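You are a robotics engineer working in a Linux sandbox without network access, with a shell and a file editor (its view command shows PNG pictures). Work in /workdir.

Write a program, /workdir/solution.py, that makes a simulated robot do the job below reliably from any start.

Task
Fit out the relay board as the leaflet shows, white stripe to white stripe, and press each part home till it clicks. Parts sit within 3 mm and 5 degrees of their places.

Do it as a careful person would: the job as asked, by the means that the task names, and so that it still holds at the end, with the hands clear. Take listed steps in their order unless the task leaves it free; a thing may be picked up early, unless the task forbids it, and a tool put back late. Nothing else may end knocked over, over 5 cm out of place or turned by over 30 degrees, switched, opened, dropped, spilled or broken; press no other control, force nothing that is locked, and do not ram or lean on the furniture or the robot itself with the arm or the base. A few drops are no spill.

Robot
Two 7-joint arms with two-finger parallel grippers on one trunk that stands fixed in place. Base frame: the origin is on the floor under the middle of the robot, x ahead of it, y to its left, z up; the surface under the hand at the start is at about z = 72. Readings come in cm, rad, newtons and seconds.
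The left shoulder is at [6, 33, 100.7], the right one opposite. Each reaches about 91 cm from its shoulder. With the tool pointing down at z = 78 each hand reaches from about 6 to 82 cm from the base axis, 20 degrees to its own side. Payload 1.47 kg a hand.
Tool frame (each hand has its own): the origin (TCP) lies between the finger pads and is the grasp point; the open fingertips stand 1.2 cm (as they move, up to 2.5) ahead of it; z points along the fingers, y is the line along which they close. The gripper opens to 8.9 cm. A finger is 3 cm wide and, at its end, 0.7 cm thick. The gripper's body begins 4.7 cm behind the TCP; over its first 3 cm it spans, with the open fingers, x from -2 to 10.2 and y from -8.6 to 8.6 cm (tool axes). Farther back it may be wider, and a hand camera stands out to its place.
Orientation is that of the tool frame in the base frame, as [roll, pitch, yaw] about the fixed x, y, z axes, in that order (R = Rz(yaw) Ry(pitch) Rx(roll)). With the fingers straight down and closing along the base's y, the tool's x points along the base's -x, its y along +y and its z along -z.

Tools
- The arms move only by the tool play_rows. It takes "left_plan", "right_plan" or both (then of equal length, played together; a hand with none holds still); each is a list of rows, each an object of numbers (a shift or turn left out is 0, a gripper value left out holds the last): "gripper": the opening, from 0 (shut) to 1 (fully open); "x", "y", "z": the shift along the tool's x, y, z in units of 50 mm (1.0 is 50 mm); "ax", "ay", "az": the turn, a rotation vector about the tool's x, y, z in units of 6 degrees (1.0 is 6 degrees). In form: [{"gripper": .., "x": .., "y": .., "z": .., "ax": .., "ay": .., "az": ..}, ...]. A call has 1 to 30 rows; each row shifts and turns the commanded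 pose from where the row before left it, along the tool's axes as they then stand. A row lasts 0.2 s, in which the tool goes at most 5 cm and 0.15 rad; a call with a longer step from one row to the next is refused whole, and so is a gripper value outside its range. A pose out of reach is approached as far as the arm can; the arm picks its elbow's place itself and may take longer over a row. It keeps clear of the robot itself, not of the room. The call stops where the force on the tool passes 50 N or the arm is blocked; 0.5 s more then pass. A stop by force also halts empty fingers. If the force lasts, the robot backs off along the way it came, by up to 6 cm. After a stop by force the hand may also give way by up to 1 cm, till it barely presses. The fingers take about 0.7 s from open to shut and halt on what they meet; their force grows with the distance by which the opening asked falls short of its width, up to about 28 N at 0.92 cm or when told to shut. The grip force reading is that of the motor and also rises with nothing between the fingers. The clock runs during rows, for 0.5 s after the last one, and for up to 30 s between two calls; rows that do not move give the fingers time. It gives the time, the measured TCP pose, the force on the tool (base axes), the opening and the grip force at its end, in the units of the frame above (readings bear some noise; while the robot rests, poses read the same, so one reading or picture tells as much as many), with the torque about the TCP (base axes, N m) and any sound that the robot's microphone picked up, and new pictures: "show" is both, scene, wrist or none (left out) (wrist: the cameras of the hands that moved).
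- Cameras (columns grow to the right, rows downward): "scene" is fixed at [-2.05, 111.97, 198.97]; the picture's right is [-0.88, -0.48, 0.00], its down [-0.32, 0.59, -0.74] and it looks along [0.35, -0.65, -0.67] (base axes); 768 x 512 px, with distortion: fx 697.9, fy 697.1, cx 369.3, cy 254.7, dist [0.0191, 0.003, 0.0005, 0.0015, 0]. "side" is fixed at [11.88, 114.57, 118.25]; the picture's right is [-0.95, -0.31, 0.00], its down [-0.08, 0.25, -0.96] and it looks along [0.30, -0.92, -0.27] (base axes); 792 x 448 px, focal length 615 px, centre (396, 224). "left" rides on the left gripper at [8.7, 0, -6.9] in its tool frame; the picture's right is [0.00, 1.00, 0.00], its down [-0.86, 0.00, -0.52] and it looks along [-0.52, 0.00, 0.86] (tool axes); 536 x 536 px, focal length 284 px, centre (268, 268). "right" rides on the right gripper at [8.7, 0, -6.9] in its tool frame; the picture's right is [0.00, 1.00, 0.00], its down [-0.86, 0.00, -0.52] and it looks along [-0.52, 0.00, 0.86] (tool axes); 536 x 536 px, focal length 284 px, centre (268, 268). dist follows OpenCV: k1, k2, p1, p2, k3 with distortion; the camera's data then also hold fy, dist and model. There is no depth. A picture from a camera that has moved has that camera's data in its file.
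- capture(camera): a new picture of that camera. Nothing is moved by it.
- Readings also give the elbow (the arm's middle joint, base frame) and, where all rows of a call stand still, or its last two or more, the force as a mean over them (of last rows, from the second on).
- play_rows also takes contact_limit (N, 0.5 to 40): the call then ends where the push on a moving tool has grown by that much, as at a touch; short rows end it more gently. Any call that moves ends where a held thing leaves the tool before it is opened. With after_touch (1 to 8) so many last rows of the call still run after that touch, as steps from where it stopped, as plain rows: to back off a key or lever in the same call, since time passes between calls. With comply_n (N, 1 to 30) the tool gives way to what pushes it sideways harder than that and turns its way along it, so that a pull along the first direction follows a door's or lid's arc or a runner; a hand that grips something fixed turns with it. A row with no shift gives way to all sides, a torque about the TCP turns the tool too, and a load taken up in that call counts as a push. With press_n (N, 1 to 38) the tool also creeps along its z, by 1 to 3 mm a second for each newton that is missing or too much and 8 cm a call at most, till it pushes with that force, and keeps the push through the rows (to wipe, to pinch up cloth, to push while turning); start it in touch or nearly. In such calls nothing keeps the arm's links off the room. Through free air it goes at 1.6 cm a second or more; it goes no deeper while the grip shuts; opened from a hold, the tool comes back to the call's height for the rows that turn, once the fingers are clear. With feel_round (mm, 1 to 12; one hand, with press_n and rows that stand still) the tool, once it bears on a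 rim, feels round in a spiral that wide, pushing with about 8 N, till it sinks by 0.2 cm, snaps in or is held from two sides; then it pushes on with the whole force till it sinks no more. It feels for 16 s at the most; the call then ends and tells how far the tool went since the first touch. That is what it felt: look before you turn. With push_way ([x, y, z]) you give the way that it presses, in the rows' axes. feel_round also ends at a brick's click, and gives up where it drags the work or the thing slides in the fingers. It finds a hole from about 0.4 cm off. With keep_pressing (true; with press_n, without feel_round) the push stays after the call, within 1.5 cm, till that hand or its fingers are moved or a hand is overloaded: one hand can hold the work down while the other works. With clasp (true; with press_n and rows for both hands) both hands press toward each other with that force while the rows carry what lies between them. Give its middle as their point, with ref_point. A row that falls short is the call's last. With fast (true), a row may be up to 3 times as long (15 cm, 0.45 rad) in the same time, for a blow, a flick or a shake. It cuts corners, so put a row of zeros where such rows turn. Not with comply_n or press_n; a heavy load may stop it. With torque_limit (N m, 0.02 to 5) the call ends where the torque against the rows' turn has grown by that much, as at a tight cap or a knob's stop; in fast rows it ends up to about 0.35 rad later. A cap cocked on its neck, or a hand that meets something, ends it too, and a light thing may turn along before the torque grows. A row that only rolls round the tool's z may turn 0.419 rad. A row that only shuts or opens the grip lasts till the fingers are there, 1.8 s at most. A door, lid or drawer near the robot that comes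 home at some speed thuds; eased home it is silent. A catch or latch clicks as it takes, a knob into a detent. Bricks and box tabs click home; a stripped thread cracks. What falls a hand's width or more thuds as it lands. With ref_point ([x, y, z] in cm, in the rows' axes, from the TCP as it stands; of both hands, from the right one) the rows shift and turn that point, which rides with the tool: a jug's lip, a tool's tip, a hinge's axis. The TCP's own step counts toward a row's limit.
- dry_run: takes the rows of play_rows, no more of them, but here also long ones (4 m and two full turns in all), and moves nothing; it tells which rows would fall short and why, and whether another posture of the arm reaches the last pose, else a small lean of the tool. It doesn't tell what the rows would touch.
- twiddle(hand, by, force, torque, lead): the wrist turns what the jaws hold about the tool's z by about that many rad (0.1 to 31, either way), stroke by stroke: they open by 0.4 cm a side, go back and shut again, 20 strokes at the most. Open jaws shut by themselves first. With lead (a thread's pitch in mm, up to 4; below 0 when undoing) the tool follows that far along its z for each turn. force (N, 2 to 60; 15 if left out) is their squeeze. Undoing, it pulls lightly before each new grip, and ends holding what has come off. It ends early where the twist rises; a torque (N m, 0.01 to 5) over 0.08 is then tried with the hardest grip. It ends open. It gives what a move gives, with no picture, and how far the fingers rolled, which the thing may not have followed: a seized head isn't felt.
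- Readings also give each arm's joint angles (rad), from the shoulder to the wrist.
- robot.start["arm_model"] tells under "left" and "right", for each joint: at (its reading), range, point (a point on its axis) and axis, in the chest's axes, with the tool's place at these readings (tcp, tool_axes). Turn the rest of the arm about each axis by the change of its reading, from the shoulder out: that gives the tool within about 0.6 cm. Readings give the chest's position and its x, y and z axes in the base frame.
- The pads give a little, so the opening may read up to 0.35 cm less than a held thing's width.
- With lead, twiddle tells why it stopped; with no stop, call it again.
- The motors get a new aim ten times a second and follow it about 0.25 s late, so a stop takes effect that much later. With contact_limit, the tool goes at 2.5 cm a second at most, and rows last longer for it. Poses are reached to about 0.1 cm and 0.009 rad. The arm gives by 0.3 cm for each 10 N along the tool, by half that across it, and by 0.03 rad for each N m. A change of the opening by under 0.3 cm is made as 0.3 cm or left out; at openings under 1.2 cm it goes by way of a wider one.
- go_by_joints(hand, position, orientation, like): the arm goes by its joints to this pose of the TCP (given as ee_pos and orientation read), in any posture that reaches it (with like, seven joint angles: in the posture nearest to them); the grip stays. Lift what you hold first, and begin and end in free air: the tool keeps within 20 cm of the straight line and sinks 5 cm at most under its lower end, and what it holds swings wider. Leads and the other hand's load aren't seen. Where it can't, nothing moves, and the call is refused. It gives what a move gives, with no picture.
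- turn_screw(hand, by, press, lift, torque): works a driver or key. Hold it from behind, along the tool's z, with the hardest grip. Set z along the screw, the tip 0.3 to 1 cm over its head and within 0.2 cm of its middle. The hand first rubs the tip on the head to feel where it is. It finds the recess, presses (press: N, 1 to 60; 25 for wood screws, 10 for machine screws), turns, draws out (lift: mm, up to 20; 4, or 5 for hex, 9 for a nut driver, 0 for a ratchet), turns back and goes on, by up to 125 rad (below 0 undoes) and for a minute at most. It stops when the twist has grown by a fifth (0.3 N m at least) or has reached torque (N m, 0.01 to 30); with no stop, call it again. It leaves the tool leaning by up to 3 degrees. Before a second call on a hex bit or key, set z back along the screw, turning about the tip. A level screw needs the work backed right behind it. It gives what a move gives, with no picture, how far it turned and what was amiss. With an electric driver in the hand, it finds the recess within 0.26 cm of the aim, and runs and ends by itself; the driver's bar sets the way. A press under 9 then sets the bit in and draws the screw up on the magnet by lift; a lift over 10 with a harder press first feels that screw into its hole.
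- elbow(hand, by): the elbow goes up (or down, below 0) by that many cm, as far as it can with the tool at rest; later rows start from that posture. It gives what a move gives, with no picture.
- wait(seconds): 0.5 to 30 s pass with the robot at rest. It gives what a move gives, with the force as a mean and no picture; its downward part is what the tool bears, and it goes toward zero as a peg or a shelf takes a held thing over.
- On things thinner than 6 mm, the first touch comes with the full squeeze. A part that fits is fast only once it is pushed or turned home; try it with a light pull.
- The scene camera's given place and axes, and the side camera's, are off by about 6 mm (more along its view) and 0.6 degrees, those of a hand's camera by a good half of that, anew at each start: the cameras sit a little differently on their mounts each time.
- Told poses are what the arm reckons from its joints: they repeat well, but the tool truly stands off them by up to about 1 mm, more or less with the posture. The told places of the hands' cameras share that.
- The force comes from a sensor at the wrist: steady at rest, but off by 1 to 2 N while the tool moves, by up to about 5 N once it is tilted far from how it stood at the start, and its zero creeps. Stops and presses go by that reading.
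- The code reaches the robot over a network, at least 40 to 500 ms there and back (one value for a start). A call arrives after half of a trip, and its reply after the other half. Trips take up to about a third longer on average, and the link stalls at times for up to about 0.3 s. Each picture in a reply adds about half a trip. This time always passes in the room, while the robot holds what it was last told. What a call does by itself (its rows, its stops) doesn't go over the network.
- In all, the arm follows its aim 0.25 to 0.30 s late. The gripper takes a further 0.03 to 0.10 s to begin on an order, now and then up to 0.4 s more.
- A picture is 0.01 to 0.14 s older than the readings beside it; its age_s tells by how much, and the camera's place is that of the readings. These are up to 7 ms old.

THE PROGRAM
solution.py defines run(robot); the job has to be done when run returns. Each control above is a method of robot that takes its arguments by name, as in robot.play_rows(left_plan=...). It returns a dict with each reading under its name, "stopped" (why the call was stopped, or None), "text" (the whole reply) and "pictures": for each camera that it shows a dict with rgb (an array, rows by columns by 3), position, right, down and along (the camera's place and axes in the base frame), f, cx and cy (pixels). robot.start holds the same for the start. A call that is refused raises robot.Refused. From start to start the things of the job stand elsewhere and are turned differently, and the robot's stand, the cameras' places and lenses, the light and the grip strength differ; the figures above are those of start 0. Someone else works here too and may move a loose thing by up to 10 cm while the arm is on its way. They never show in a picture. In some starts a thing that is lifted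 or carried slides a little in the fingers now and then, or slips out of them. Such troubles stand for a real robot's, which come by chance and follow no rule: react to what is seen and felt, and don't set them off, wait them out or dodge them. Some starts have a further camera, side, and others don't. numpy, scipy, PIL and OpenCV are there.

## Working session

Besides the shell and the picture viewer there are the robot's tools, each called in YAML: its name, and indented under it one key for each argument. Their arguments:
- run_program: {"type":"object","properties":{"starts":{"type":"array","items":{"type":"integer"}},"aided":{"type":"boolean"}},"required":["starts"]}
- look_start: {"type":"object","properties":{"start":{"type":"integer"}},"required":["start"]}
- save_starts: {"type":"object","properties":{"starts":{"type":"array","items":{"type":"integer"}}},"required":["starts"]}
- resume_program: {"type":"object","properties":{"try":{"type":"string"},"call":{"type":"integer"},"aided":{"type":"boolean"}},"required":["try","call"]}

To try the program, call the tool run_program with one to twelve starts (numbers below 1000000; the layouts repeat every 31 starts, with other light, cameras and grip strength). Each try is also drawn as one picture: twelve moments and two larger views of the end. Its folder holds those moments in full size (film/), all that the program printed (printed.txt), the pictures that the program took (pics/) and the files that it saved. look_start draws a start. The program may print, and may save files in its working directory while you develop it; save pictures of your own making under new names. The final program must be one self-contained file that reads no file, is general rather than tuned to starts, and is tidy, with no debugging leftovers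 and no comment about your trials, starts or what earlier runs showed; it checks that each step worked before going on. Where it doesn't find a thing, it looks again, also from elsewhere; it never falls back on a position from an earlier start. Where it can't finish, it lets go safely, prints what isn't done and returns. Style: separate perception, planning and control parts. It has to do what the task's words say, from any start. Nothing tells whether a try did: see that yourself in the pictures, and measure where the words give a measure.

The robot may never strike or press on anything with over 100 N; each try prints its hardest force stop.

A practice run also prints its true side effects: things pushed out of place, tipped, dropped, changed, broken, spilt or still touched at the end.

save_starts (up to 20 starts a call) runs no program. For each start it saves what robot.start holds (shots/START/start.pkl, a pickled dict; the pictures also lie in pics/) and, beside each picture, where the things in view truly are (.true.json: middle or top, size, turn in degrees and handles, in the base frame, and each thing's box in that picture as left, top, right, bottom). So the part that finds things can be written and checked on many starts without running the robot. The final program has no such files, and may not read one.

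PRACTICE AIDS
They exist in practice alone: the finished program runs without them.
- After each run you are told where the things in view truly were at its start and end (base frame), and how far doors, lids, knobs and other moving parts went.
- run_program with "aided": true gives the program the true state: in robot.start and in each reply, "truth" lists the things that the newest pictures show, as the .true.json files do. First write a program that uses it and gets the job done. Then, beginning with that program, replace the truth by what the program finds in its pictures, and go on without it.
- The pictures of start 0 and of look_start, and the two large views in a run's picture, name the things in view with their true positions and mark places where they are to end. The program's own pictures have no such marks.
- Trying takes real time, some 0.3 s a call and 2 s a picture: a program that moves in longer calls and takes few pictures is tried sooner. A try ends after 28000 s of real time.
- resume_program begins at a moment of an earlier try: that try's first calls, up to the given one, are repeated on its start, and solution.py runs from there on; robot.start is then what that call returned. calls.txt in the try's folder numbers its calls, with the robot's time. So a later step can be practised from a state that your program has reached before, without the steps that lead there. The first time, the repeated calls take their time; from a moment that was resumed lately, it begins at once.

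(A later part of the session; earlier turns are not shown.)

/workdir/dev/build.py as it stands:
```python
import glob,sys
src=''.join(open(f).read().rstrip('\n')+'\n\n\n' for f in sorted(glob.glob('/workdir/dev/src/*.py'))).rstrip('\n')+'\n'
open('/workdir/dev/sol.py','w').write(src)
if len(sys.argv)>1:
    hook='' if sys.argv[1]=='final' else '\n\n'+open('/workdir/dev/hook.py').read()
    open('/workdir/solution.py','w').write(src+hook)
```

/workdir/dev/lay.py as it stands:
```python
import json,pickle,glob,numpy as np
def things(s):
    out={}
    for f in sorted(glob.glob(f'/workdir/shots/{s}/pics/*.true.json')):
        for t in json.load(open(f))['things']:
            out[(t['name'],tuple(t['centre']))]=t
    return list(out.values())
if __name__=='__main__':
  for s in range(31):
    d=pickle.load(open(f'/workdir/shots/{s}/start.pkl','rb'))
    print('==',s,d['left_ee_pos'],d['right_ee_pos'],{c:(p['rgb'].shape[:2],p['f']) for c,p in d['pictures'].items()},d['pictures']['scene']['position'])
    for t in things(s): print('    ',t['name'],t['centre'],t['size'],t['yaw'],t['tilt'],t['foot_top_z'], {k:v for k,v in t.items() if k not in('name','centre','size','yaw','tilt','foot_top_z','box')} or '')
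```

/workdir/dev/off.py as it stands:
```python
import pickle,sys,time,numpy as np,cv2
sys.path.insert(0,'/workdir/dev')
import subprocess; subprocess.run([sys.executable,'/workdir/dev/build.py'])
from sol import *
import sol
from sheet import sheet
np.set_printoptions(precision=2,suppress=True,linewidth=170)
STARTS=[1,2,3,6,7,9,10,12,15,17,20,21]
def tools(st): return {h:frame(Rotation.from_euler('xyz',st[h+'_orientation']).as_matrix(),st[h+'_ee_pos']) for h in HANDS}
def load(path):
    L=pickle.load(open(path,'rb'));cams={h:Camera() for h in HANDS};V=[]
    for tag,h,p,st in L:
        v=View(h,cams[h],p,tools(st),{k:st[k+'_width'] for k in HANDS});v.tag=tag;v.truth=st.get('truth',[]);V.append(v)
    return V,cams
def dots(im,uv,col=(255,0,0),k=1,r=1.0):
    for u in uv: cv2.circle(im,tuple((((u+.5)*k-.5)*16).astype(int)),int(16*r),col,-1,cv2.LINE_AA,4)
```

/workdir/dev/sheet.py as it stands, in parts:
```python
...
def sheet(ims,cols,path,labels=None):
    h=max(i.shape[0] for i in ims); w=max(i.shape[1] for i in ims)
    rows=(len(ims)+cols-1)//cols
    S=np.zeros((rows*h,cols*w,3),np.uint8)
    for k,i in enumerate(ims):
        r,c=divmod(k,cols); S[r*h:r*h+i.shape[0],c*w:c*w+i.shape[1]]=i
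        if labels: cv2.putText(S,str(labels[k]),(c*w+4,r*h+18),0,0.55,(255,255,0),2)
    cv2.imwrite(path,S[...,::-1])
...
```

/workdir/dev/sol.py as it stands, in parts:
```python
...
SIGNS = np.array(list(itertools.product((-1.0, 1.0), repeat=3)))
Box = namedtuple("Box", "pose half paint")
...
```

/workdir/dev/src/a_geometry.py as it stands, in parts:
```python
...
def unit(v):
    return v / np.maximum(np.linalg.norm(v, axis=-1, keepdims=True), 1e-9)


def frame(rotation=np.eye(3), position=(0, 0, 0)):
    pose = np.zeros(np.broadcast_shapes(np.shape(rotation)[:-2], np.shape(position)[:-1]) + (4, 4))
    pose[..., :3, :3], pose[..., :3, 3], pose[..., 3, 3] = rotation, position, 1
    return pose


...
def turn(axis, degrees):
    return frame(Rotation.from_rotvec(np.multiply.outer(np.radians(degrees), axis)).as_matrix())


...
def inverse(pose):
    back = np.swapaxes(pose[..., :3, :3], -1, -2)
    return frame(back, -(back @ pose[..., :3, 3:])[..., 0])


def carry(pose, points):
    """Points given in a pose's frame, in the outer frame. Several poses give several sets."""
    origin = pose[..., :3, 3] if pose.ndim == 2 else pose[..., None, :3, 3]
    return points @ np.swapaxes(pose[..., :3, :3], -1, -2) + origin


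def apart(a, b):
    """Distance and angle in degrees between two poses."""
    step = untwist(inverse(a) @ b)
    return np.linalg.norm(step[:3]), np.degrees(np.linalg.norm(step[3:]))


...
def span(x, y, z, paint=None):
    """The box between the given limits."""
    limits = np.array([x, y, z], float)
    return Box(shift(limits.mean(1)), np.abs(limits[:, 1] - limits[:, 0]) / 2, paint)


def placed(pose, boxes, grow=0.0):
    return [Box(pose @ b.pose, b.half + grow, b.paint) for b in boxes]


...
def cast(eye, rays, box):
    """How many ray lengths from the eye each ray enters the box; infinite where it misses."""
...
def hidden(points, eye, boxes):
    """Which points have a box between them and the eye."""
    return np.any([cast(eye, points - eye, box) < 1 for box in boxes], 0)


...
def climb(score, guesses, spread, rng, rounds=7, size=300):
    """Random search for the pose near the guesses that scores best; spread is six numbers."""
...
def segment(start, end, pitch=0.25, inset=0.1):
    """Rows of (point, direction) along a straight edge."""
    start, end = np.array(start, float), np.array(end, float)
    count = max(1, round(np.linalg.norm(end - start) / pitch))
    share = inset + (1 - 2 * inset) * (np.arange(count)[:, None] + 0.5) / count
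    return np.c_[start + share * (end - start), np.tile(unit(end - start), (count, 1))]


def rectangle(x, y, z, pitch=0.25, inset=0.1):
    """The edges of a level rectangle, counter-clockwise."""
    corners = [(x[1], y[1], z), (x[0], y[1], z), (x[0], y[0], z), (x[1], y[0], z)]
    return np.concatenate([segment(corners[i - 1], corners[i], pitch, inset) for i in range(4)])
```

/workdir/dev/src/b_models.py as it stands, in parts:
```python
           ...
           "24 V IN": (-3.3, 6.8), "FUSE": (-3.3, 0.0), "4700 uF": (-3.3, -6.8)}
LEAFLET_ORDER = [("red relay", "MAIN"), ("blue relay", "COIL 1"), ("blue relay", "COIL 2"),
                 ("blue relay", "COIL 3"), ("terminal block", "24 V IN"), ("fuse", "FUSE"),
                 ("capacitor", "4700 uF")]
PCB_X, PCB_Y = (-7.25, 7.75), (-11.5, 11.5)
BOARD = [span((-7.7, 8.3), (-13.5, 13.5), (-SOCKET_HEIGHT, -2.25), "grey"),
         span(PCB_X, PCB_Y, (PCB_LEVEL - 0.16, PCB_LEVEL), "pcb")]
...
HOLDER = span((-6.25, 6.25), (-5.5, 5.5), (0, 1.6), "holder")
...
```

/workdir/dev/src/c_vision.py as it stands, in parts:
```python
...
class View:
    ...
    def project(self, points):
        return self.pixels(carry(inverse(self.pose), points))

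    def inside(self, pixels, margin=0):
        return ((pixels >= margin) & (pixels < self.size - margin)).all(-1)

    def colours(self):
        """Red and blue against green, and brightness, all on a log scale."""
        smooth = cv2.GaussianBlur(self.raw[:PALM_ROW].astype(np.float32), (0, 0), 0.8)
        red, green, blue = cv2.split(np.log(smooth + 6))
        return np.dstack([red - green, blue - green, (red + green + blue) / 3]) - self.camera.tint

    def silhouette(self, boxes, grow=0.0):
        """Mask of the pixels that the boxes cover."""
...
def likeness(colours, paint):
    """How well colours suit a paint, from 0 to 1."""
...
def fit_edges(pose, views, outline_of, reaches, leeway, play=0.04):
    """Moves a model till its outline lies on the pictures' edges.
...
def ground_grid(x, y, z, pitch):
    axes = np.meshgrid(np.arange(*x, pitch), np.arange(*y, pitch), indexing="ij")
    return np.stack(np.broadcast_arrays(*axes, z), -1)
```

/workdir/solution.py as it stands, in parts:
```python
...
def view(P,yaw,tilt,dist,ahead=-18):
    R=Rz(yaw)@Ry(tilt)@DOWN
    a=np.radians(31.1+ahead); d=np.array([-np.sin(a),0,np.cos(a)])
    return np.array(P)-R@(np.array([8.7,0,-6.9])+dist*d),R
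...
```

View /workdir/dev/a.png

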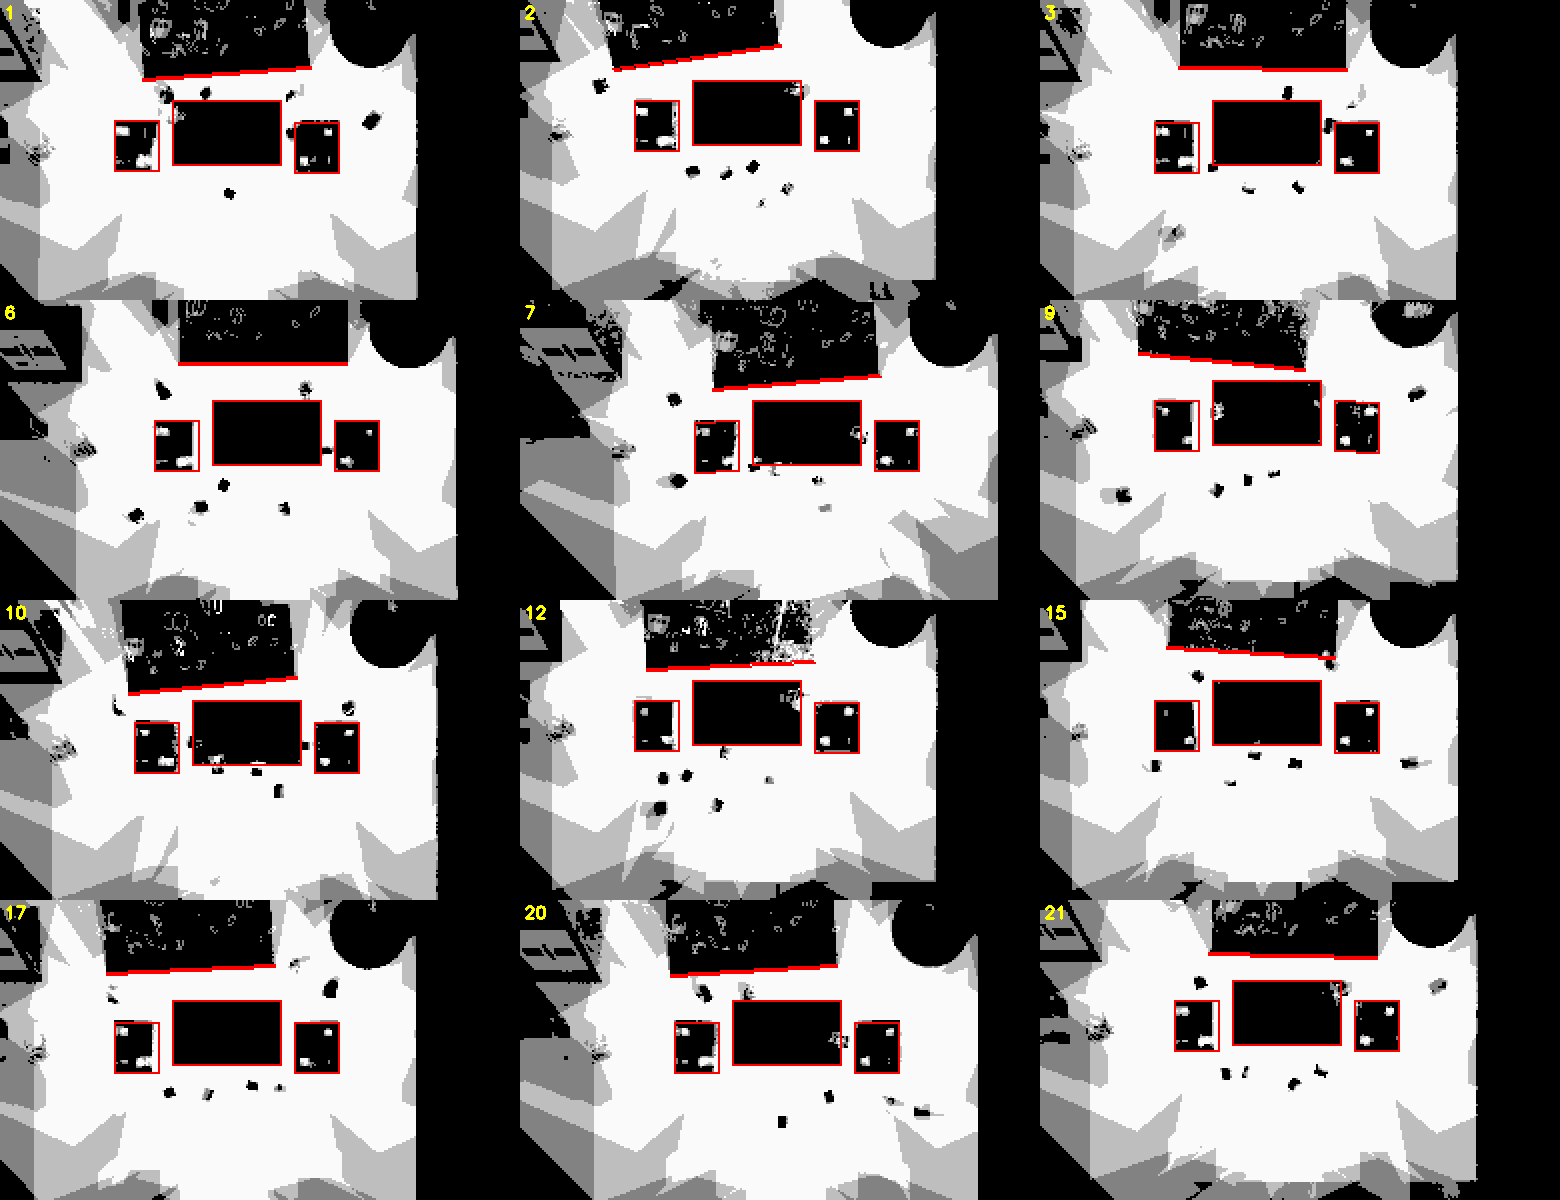

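```bash
cd /workdir/dev; sed -i '/print(fit.support)/d' src/d_room.py
cat >> src/b_models.py <<'E'


BLADE_LENGTH = 1.1
BODY, GREY = 0, 1


class Kind:
    """A kind of part. Its frame lies in the body's middle; z points to its top, x to its stripe.

    half is the body's half size. Blades are (x, y, half size in x, half size in y). rolls are the
    turns about z that leave the body as it is, which only the stripe tells apart. covers is how
    much of the body the pads take at the pin end and at the top.
    """

    def __init__(self, name, paint, half, blades, rolls, covers, stripe=None, base=0.0, rim=None):
        self.name, self.paint, self.half, self.covers = name, paint, np.array(half), covers
        self.rolls, self.round = np.array(rolls), len(rolls) > 4
        x, y, self.top = half
        self.blades = [span((a - dx, a + dx), (b - dy, b + dy), (-self.top - BLADE_LENGTH, -self.top),
                            "part") for a, b, dx, dy in blades]
        self.hull = [Box(np.eye(4), self.half, "part")]
        self.edges, self.skin = [], []
        if self.round:
            self.shape_can(stripe)
        else:
            self.shape_block(stripe, base, rim)
        for blade in self.blades:
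            self.add_box(blade, GREY, 0.25)
        self.edges, self.skin = np.concatenate(self.edges), np.concatenate(self.skin)
        self.boxes = self.hull + self.blades
        self.corners = np.concatenate([carry(b.pose, SIGNS * b.half) for b in self.boxes])

    def add_edges(self, edges, sign=0):
        self.edges.append(np.c_[edges, np.full(len(edges), sign)])

    def add_skin(self, points, normals, area, paint):
        """Rows of (point, normal times area, paint)."""
        self.skin.append(np.c_[points, np.broadcast_to(normals * area, points.shape),
                               np.full(len(points), paint)])

    def add_box(self, box, paint, pitch=0.4, lids=(1, -1)):
        faces = [(axis, side) for axis in (0, 1) for side in (1, -1)] + [(2, side) for side in lids]
        for axis, side in faces:
            area = 4 * np.prod(np.delete(box.half, axis))
            if area > 0.2:
                counts = np.ceil(2 * box.half / pitch)
                axes = [(2 * np.arange(n) + 1) / n - 1 for n in counts]
                axes[axis] = [side]
                grid = np.stack(np.meshgrid(*axes), -1).reshape(-1, 3) * box.half
                self.add_skin(carry(box.pose, grid), side * np.eye(3)[axis], area / len(grid), paint)
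        corners = carry(box.pose, SIGNS * box.half)
        for i, j in itertools.combinations(range(8), 2):
            along = np.nonzero(SIGNS[i] != SIGNS[j])[0]
            if len(along) == 1 and box.half[along[0]] > 0.15:
                if along[0] == 2 or SIGNS[i, 2] in lids or SIGNS[i, 2] > 0:
                    self.add_edges(segment(corners[i], corners[j], 0.22))

    def shape_block(self, stripe, base, rim):
        x, y, top = self.half
        shoulder = top - (rim[2] if rim else 0)
        self.add_box(span((-x, x), (-y, y), (base - top, shoulder)), BODY,
                     lids=[1] * (not rim) + [-1] * (not base))
        if base:
            self.add_box(span((-x, x), (-y, y), (-top, base - top)), GREY, lids=[-1])
        if rim:
            self.hull.append(span((-rim[0], rim[0]), (-rim[1], rim[1]), (shoulder, top), "part"))
            self.add_box(self.hull[-1], BODY)
        self.stripe = np.zeros((0, 6))
        if stripe:
            across, along = stripe[:2], (-stripe[2], stripe[2])
            self.add_edges(rectangle(across, along, top, 0.22), 1)
            line = segment((np.mean(across), along[0], top), (np.mean(across), along[1], top), 0.2)
            self.stripe = np.c_[line[:, :3], np.tile(Z, (len(line), 1))]

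    def shape_can(self, stripe):
        radius, _, top = self.half
        facet = [radius * np.cos(np.pi / 16), radius * np.sin(np.pi / 16), top]
        self.hull = [Box(turn(Z, angle), np.array(facet), "part") for angle in np.arange(0, 180, 22.5)]
        out = turn(Z, np.arange(5, 360, 10))[:, :3, 0]
        for z in (top, -top):
            self.add_edges(np.c_[radius * out + z * Z, np.cross(Z, out)])
            for ring in (0.45, 0.85):
                self.add_skin(ring * radius * out[::3] + z * Z, np.sign(z) * Z,
                              np.pi * radius ** 2 * ring / 1.3 / 12, GREY)
        for z in np.linspace(-0.9, 0.9, 10) * top:
            self.add_skin(radius * out[::2] + z * Z, out[::2], 4 * np.pi * radius * top / 180, GREY)
        for side in (1, -1):
            foot = radius * turn(Z, side * stripe)[:3, 0]
            self.add_edges(segment(foot - side * top * Z, foot + side * top * Z, 0.3), 1)
        out = turn(Z, np.linspace(-0.85, 0.85, 7) * stripe)[:, :3, 0]
        self.stripe = np.concatenate([np.c_[radius * out + z * top * Z, out] for z in (-0.6, 0, 0.6)]
                                     + [np.c_[0.93 * radius * out + top * Z, np.tile(Z, (7, 1))]])

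    def outline(self, eye):
        """The edges that show from an eye given in the part's frame."""
        edges = self.edges[~hidden(self.edges[:, :3], eye, placed(np.eye(4), self.hull, -0.015))]
        radius, distance = self.half[0], np.hypot(*eye[:2])
        if not self.round or distance < 1.5 * radius:
            return edges
        angles = np.arctan2(eye[1], eye[0]) + np.array([1, -1]) * np.arccos(radius / distance)
        feet = radius * turn(Z, np.degrees(angles))[:, :3, 0]
        sides = np.concatenate([segment(p - self.top * Z, p + self.top * Z, 0.2) for p in feet])
        return np.r_[edges, np.c_[sides, np.zeros(len(sides))]]


RELAY = dict(half=(1.39, 1.39, 1.34), rolls=(0, 90, 180, 270), covers=(1.2, 1.1), base=0.26,
             stripe=(0.79, 1.21, 1.15),
             blades=[(0.87, 0, 0.04, 0.315), (0, 0.84, 0.315, 0.04), (0, -0.84, 0.315, 0.04),
                     (-0.7, 0, 0.315, 0.04)])
KINDS = {kind.name: kind for kind in (
    Kind("red relay", "red", **RELAY),
    Kind("blue relay", "blue", **RELAY),
    Kind("terminal block", "green", (0.735, 1.29, 1.04), rolls=(0, 180), covers=(0.8, 0.9),
         blades=[(0.27, 0, 0.04, 0.2), (-0.15, 0.8, 0.2, 0.04), (-0.15, -0.8, 0.2, 0.04)],
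         stripe=(0.36, 0.64, 1.15)),
    Kind("fuse", "yellow", (0.45, 1.44, 1.1), rolls=(0, 180), covers=(0.9, 0.9),
         blades=[(0, 0.8, 0.04, 0.4), (0, -0.8, 0.04, 0.4)], rim=(0.58, 1.5, 0.35)),
    Kind("capacitor", "grey", (1.5, 1.5, 2.0), rolls=range(0, 360, 4), covers=(2.0, 1.6),
         blades=[(0, 0.5, 0.25, 0.04), (0, -0.6, 0.04, 0.25)], stripe=27))}
E
cat > src/e_parts.py <<'E'
# ======================================================================================
# Perception: the parts
# ======================================================================================

SURFACES = ("table", "grey", "pcb", "socket", "holder", "clutter", "hand", "part")
COLOUR_BINS = (np.array([-1.5, -2.0, 1.5]), np.array([0.03, 0.03, 0.12]), (100, 100, 36))


class Evidence:
    """What a picture's pixels say for something standing in front of the known things."""

    def __init__(self, view, known, table, place=None, radius=7.0):
        self.view, self.low, high = view, np.zeros(2, int), view.size
        if place is not None:
            middle = view.project(place)
            reach = radius * view.focal / np.linalg.norm(place - view.eye)
            self.low = np.clip(middle - reach, 0, view.size - 8).astype(int)
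            high = np.clip(middle + reach, self.low + 8, view.size).astype(int)
        window = np.s_[self.low[1]:high[1], self.low[0]:high[0]]
        pixels = np.stack(np.meshgrid(*map(np.arange, self.low, high)), -1)
        rays = np.dstack([(pixels - view.centre) / view.focal, np.ones(pixels.shape[:2])])
        rays = rays @ view.pose[:3, :3].T
        self.depth = (view.eye[2] - table) / np.maximum(-rays[..., 2], 1e-3)
        surface = np.zeros(self.depth.shape, int)
        for box in known + view.hands:
            covered = np.nonzero(view.silhouette([box])[window])
            depth = cast(view.eye, rays[covered], box)
            nearer = depth < self.depth[covered]
            covered = covered[0][nearer], covered[1][nearer]
            self.depth[covered], surface[covered] = depth[nearer], SURFACES.index(box.paint)
        self.colours = view.colours()[window]
        self.novelty = np.zeros(surface.shape, np.float32)
        for index in np.unique(surface):
            self.novelty[surface == index] = rarity(self.colours[surface == index])

    def support(self, paint):
        """From -1 where a pixel isn't of this paint to 1 where it is and the background isn't."""
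        return likeness(self.colours, paint) * (1 + self.novelty) - 1

    def read(self, points):
        """Rows and columns of the points' pixels, and whether each point is in sight."""
        seen = carry(inverse(self.view.pose), points)
        pixels = np.rint(self.view.pixels(seen) - self.low).astype(int)
        kept = np.clip(pixels, 0, np.array(self.depth.shape[::-1]) - 1)
        at = kept[..., 1], kept[..., 0]
        return at, (kept == pixels).all(-1) & (seen[..., 2] < self.depth[at] + 0.4) & (seen[..., 2] > 2)


def rarity(colours):
    """Near 1 for the colours that few of the given ones share."""
    low, step, shape = COLOUR_BINS
    bins = np.clip((colours - low) / step, 0, np.array(shape) - 1).astype(int)
    bins -= bins.min(0)
    counts = np.zeros(bins.max(0) + 1, np.float32)
    np.add.at(counts, tuple(bins.T), 1 / (len(bins) * step.prod()))
    density = ndimage.gaussian_filter(counts, (0.8, 0.8, 1.5), mode="constant")[tuple(bins.T)]
    return 1 / (1 + (density / 15) ** 2)


def part_score(kind, evidences):
    """A function that gives, for poses of a part, the area that it explains in each picture."""
    layers = [np.dstack([e.support(kind.paint), e.support("grey")]) for e in evidences]
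    points, normals, paints = kind.skin[:, :3], kind.skin[:, 3:6], kind.skin[:, 6].astype(int)
    below = points[:, 2] < -kind.top - 0.01

    def score(poses):
        total, world = [], carry(poses, points)
        for evidence, layer in zip(evidences, layers):
            eye = carry(inverse(poses), evidence.view.eye[None])
            rays = unit(eye - points)
            area = np.maximum(0, (rays * normals).sum(-1))
            rise = (-kind.top - points[below, 2:]) / np.maximum(rays[:, below, 2:], 1e-3)
            through = points[below, :2] + rise * rays[:, below, :2]
            area[:, below] *= 2 * (np.abs(through) > kind.half[:2]).any(-1)
            at, in_sight = evidence.read(world)
            total.append((area * in_sight * layer[(*at, paints)]).sum(1))
        return np.array(total)

    return score


def vote(kind, evidences, grid, count):
    """The likeliest places of a part on a grid of points, from how it looks in several views."""
    total, seen = 0, 1.0
    for evidence in evidences:
        at, in_sight = evidence.read(grid)
        total, seen = total + in_sight * np.maximum(evidence.support(kind.paint)[at], 0), seen + in_sight
    share = total / seen
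    width = 0.55 * np.sqrt(kind.half[1] * kind.top) / 0.5
    blob = ndimage.gaussian_filter(share, (0, width, width))
    blob -= 0.7 * ndimage.gaussian_filter(share, (0, 3 * width, 3 * width))
    places = []
    while len(places) < count and blob.max() > 0.06:
        places.append(grid[np.unravel_index(blob.argmax(), blob.shape)])
        blob[np.linalg.norm(grid[..., :2] - places[-1][:2], axis=-1) < 2.2] = 0
    return places


def fit_part(kind, pose, views, known, reaches, leeway=(0.5, 0.5, 0.5, 0.15, 0.15, 0.15)):
    def outline_of(view, pose):
        outline = kind.outline(carry(inverse(pose), view.eye))
        points = carry(pose, outline[:, :3])
        near = [b for b in known + view.hands if b.paint != "pcb"]
        return outline[~hidden(points, view.eye, near)]

    return fit_edges(pose, views, outline_of, reaches, leeway)


def find_stripe(kind, pose, evidences):
    """The pose turned so that x points to the white stripe, and by how much that turn wins."""
    if not len(kind.stripe):
        return pose, 1.0
    poses = pose @ turn(Z, kind.rolls)
    points = carry(poses, kind.stripe[:, :3])
    normals = kind.stripe[:, 3:] @ np.swapaxes(poses[:, :3, :3], 1, 2)
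    total, seen = 0, 2.0
    for evidence in evidences:
        at, in_sight = evidence.read(points)
        weight = in_sight * np.clip(4 * (unit(evidence.view.eye - points) * normals).sum(-1) - 0.8, 0, 1)
        red, blue, bright = np.moveaxis(evidence.colours[at], -1, 0)
        white = bright - (red + blue) / 3 + np.minimum(np.minimum(red, blue), 0)
        usual = (white * weight).sum(0) / (weight.sum(0) + 1e-6)
        total, seen = total + ((white - usual) * weight).sum(1), seen + weight.sum(1)
    merit = total / seen
    away = np.abs((kind.rolls - kind.rolls[merit.argmax()] + 180) % 360 - 180) > 45
    return poses[merit.argmax()], merit.max() - merit[away].max()


Sighting = namedtuple("Sighting", "pose quality stripe")
QUARTER_TURNS = frame(Rotation.create_group("O").as_matrix())


def locate(kind, guesses, views, known, table, rng, spread=(0.4, 0.4, 0.4, 0.15, 0.15, 0.15),
           tumble=True):
    """The part's pose near the guesses; with tumble, its other ways round are tried too."""
    evidences = [Evidence(view, known, table, guesses[0, :3, 3]) for view in views]
    areas = part_score(kind, evidences)

    def score(poses):
        sunk = table - 0.1 - carry(poses, kind.corners)[..., 2].min(1)
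        return areas(poses).mean(0) - 5 * np.maximum(sunk, 0)

    pose, best = climb(score, guesses, spread, rng, size=200)
    if tumble:
        rivals = pose @ QUARTER_TURNS
        axes, firsts = np.round(QUARTER_TURNS[:, :3, 2]), []
        for axis in np.r_[np.eye(3), -np.eye(3)]:
            group = rivals[(axes == axis).all(1)]
            firsts.append(climb(score, group, 0.6 * np.array(spread), rng, 3, 80))
        firsts.sort(key=lambda found: -found[1])
        finals = [climb(score, p[None], 0.5 * np.array(spread), rng, 5, 120) for p, _ in firsts[:3]]
        pose, best = max(finals + [(pose, best)], key=lambda found: found[1])
    pose, _ = find_stripe(kind, pose, evidences)
    fit = fit_part(kind, pose, views, known, (3, 2))
    pose, stripe = find_stripe(kind, fit.pose, evidences)
    fit = fit_part(kind, pose, views, known, (2, 1.5))
    return Sighting(fit.pose, (best / (4 * kind.half[1] * kind.top), fit.support), stripe)


def resting_poses(kind, place, rng):
    """Ways in which a part may lie or stand round a place."""
    lying = turn(Z, np.arange(0, 360, 15))[:, None] @ turn(Y, 90) @ turn(Z, np.arange(0, 360, 90))
    standing = turn(Z, np.arange(0, 360, 15))[:, None] @ turn(Y, np.array([0, 180]))
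    turns = np.concatenate([lying, standing], 1).reshape(-1, 4, 4)
    turns = np.tile(turns, (4, 1, 1))
    return frame(turns[:, :3, :3], place + rng.normal(size=(len(turns), 3)) * [0.4, 0.4, 0.25])


def best_views(views, place, known, count):
    """The nearest views in which nothing known hides a place."""
    around = place + np.r_[np.eye(3), -np.eye(3)[:2]]

    def merit(view):
        in_sight = view.inside(view.project(around), 8) & ~hidden(around, view.eye, known + view.hands)
        return in_sight.mean() ** 3 / np.linalg.norm(view.eye - place)

    return [view for view in sorted(views, key=merit, reverse=True)[:count] if merit(view) > 0.003]
E
cat > t7.py <<'E'
from off import *
R=pickle.load(open('room.pkl','rb'))
from lay import things
TN={'red relay':'red relay','blue relay':'blue relay','terminal block':'terminal block','fuse':'yellow fuse','capacitor':'large capacitor'}
def setup(s):
    V,c=load(f'/workdir/runs/008_start{s}/log.pkl');B,cal,L,H=R[s]
    for h in c:c[h].mount,c[h].tint=cal[h]
    known=placed(B,BOARD)+[x for h in H for x in placed(h,[HOLDER])]+placed(L,[LEAFLET])
    T={}
    for v in V:
        for t in v.truth:T[(t['name'],tuple(t['centre']))]=t
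    return V,B,known,list(T.values())
def err(kind,pose,T):
    c=carry(pose,np.array([0,0,-0.55]))
    t=min([t for t in T if t['name']==TN[kind.name]],key=lambda t:np.linalg.norm(t['centre']-c))
    z=pose[:3,2];az=np.degrees(np.arctan2(z[1],z[0]))
    return c-t['centre'],(t['yaw']-az+180)%360-180,np.degrees(np.arccos(z[2]))-t['tilt']
def overlay(kind,pose,v,k=3,r=45,known=()):
    c=v.project(pose[:3,3]);r=int(3.6*v.focal/np.linalg.norm(v.eye-pose[:3,3]));k=220/(2*r)
    M=np.array([[k,0,110-k*c[0]],[0,k,110-k*c[1]]]);im=cv2.warpAffine(v.raw,M,(220,220),flags=cv2.INTER_CUBIC)
    im=(255*(im/255.)**0.7).astype(np.uint8)
    o=kind.outline(carry(inverse(pose),v.eye));p=v.project(carry(pose,o[:,:3]))
    for u,sg in zip(p,o[:,6]):cv2.circle(im,tuple(((u-c)*k+110).round().astype(int)),1,(255,0,255) if sg else (0,255,255),-1)
    return im
if __name__=='__main__':
  ims=[];lab=[]
  for s in map(int,sys.argv[1:]):
    V,B,known,T=setup(s);rng=np.random.default_rng(0);t0=time.time()
    sv=[v for v in V if v.tag in('survey','board')]
    E=[Evidence(v,known,72.0) for v in sv if v.tag=='survey'];t1=time.time()
    for kind in KINDS.values():
        lo=kind.half.min()
        grid=np.array([ground_grid((28,88),(B[1,3]-45,B[1,3]+45),72+lo+dz,0.5) for dz in(0.3,1.8)])
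        n=3 if 'blue' in kind.name else 1
        for i,p in enumerate(vote(kind,E,grid,n+2)):
            vs=best_views(sv,p,known,3)
            if not vs: print(s,kind.name,i,'no views',p);continue
            g=locate(kind,resting_poses(kind,p,rng),vs,known,72.0,rng)
            e=err(kind,g.pose,T)
            bad=np.linalg.norm(e[0])>0.3 or abs(e[2])>5 or abs((e[1]+45)%90-45)>5
            if bad or i>=n or kind.round: print(s,kind.name[:4],i,len(vs),'e',e[0],'%.0f %.0f'%e[1:],'q',np.array(g.quality),'st %.2f'%g.stripe)
            if i<n: ims.append(overlay(kind,g.pose,vs[0]));lab.append('%d %.2f %.2f'%(s,*g.quality))
    print('time %.1f %.1f'%(t1-t0,time.time()-t1))
  sheet(ims,7,'a.png',lab)
E
python t7.py 1 2 3 6 7 9
```

```text
1 red  1 3 e [-0.02  0.1   0.03] -1 -0 q [1.16 0.63] st 0.00
1 red  2 3 e [-0.01  0.07 -0.  ] -2 -1 q [1.26 0.61] st 0.00
1 blue 2 3 e [ 0.07 -0.02  0.02] 8 0 q [1.04 0.72] st 0.00
1 blue 3 3 e [-0.07  0.12  0.07] -0 -1 q [1.43 0.75] st 0.00
1 blue 4 3 e [-0.11  0.15  0.1 ] 0 -1 q [1.39 0.69] st 0.00
1 term 1 2 e [ 34.6  -38.27  -0.24] 46 -32 q [1.12 0.29] st 0.00
1 term 2 3 e [ 36.38 -29.29  -0.1 ] 114 -32 q [0.99 0.35] st 0.00
1 fuse 1 3 e [ 0.06  0.12 -0.06] 90 1 q [1.25 0.67] st 1.00
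1 fuse 2 3 e [ 0.05  0.12 -0.06] 90 1 q [1.18 0.67] st 1.00
1 capa 0 3 e [-0.11  0.18  0.02] 89 3 q [0.49 0.66] st 0.62
1 capa 1 2 e [-3.5  58.16  1.15] -157 68 q [0.28 0.46] st 0.09
1 capa 2 2 e [-4.23 57.42  1.33] -132 22 q [0.28 0.34] st 0.19
time 0.5 14.4
2 red  1 3 e [ 0.08  0.07 -0.15] 0 0 q [1.   0.78] st 0.82
2 red  2 3 e [ 0.13  0.06 -0.15] -0 0 q [0.88 0.77] st 0.22
2 blue 3 3 e [ 0.14  0.09 -0.14] 0 0 q [1.07 0.68] st 0.00
2 blue 4 3 e [ 0.06  0.14 -0.18] 0 1 q [0.92 0.69] st 0.00
2 term 1 2 e [ 31.68 -36.77   0.14] -54 -33 q [1.11 0.29] st 0.00
2 term 2 3 e [ 34.38 -29.14   0.36] -163 15 q [0.89 0.31] st 0.87
2 fuse 1 3 e [ 0.04  0.18 -0.1 ] 90 -0 q [0.97 0.85] st 1.00
2 fuse 2 3 e [-0.09  0.09  0.26] 90 -2 q [0.65 0.72] st 1.00
2 capa 0 3 e [ 0.01  0.08 -0.36] 180 1 q [0.75 0.74] st 0.37
2 capa 1 2 e [17.72 46.46  0.37] 92 29 q [0.19 0.43] st 0.15
2 capa 2 2 e [ 43.83 -38.49   0.74] 116 15 q [0.25 0.18] st 0.22
time 0.7 14.4
3 red  0 3 e [ 0.   -0.41  0.18] 8 -22 q [1.04 0.43] st 0.10
3 red  1 3 e [-0.08 -0.04 -0.01] 0 -0 q [1.34 0.68] st 0.00
3 red  2 3 e [-0.08 -0.04  0.02] 1 -0 q [1.24 0.73] st 0.00
3 blue 3 3 e [-0.05 -0.09 -0.06] -0 1 q [0.7  0.66] st 0.00
3 blue 4 3 e [ 0.04 -0.02 -0.04] 0 0 q [1.12 0.74] st 0.00
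3 term 1 2 e [ 26.27 -51.77   0.16] -91 -46 q [1.14 0.35] st 0.00
3 term 2 3 e [ 29.47 -44.37  -0.53] 141 5 q [0.89 0.31] st 0.54
3 fuse 1 3 e [-0.5  -0.14  0.84] 88 -11 q [0.61 0.59] st 1.00
3 fuse 2 3 e [-0.12 -0.11  0.05] 90 1 q [1.15 0.81] st 1.00
3 capa 0 2 e [-6.49 57.55  0.5 ] -150 27 q [0.24 0.33] st 0.16
3 capa 1 3 e [-0.85  0.88  0.2 ] -46 4 q [0.39 0.18] st 0.12
3 capa 2 2 e [-6.5  57.99  0.09] -146 1 q [0.25 0.37] st 0.16
time 0.7 14.5
6 red  1 3 e [ 0.04 -0.01  0.11] -1 -0 q [1.48 0.62] st 0.00
6 red  2 3 e [0.03 0.05 0.14] -1 -0 q [1.25 0.67] st 0.00
6 blue 3 3 e [ 0.09  0.03 -0.02] -0 0 q [1.47 0.84] st 0.31
6 blue 4 3 e [ 0.09  0.03 -0.02] -0 0 q [1.36 0.84] st 0.34
6 term 1 3 e [ 33.45 -42.13   1.04] -164 35 q [1.06 0.3 ] st 0.45
6 term 2 3 e [ 31.18 -49.64   0.58] -37 -34 q [0.91 0.25] st 0.00
6 fuse 1 3 e [ 0.04 -0.06  0.2 ] 93 -12 q [1.14 0.7 ] st 1.00
6 fuse 2 3 e [ 0.05 -0.04 -0.  ] 94 -2 q [0.76 0.73] st 1.00
6 capa 0 3 e [ 0.12 -0.09 -0.24] -1 3 q [0.6  0.65] st 0.77
6 capa 1 2 e [ 0.32 56.41  0.1 ] -114 -13 q [0.31 0.39] st 0.28
6 capa 2 3 e [11.91  2.21 -0.2 ] -118 -8 q [-0.06  0.17] st 0.15
time 0.7 14.9
7 red  1 3 e [ 0.04 -0.03 -0.01] -1 1 q [1.07 0.75] st 0.76
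7 red  2 3 e [ 0.05 -0.01  0.03] -1 1 q [0.97 0.71] st 0.77
7 blue 0 3 e [-0.04 -0.05 -0.08] 72 0 q [1.21 0.63] st 0.00
7 blue 2 3 e [ 0.01 -0.1  -0.  ] 15 -1 q [1.18 0.67] st 0.00
7 blue 3 3 e [ 0.01 -0.06 -0.12] 0 0 q [1.07 0.71] st 0.59
7 blue 4 3 e [-0.05 -0.05 -0.08] 72 0 q [1.2  0.63] st 0.00
7 term 1 3 e [ 13.24 -62.4    0.17] 160 -34 q [1.07 0.35] st 0.00
7 term 2 2 e [ 11.42 -71.22  -0.23] 104 -33 q [1.18 0.41] st 0.00
7 fuse 1 3 e [-0.19 -0.51  1.08] 122 59 q [0.85 0.23] st 1.00
7 fuse 2 3 e [-0.6  -0.57  0.75] -177 69 q [0.85 0.29] st 1.00
7 capa 0 3 e [-0.05 -0.06 -0.2 ] 180 0 q [0.76 0.72] st 0.34
7 capa 1 2 e [14.69 47.85  0.61] 55 11 q [0.25 0.34] st 0.04
7 capa 2 2 e [14.59 47.72  1.11] 103 84 q [0.22 0.33] st 0.12
time 0.7 14.7
9 red  1 3 e [-0.03 -0.1   0.01] -1 1 q [1.26 0.83] st 0.51
9 red  2 3 e [-0.03 -0.1   0.01] -1 1 q [1.24 0.83] st 0.51
9 blue 0 3 e [ 0.04  0.06 -0.01] -0 -7 q [0.86 0.56] st 0.00
9 blue 3 3 e [ 0.04  0.06 -0.01] -0 -7 q [0.83 0.56] st 0.00
9 blue 4 3 e [ 0.12 -0.04 -0.11] 1 -0 q [1.01 0.73] st 0.00
9 term 0 3 e [-0.18 -0.02 -0.31] 90 -2 q [0.84 0.7 ] st 0.19
9 term 1 2 e [ 35.29 -41.98   0.33] 156 -31 q [1.23 0.44] st 0.00
9 term 2 3 e [ 35.32 -42.42   0.34] 158 -34 q [1.06 0.33] st 0.00
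9 fuse 1 3 e [0.17 1.13 0.51] 31 74 q [0.65 0.34] st 1.00
9 fuse 2 3 e [ 0.11  0.06 -0.14] 90 1 q [0.93 0.67] st 1.00
9 capa 0 2 e [ 18.19 -29.44  -0.51] 160 0 q [0.38 0.25] st 0.25
9 capa 1 3 e [-0.09 -0.1  -0.18] -178 3 q [0.61 0.71] st 0.01
9 capa 2 2 e [-7.24 55.11  0.92] 27 84 q [0.26 0.32] st 0.07
time 0.7 14.6
```

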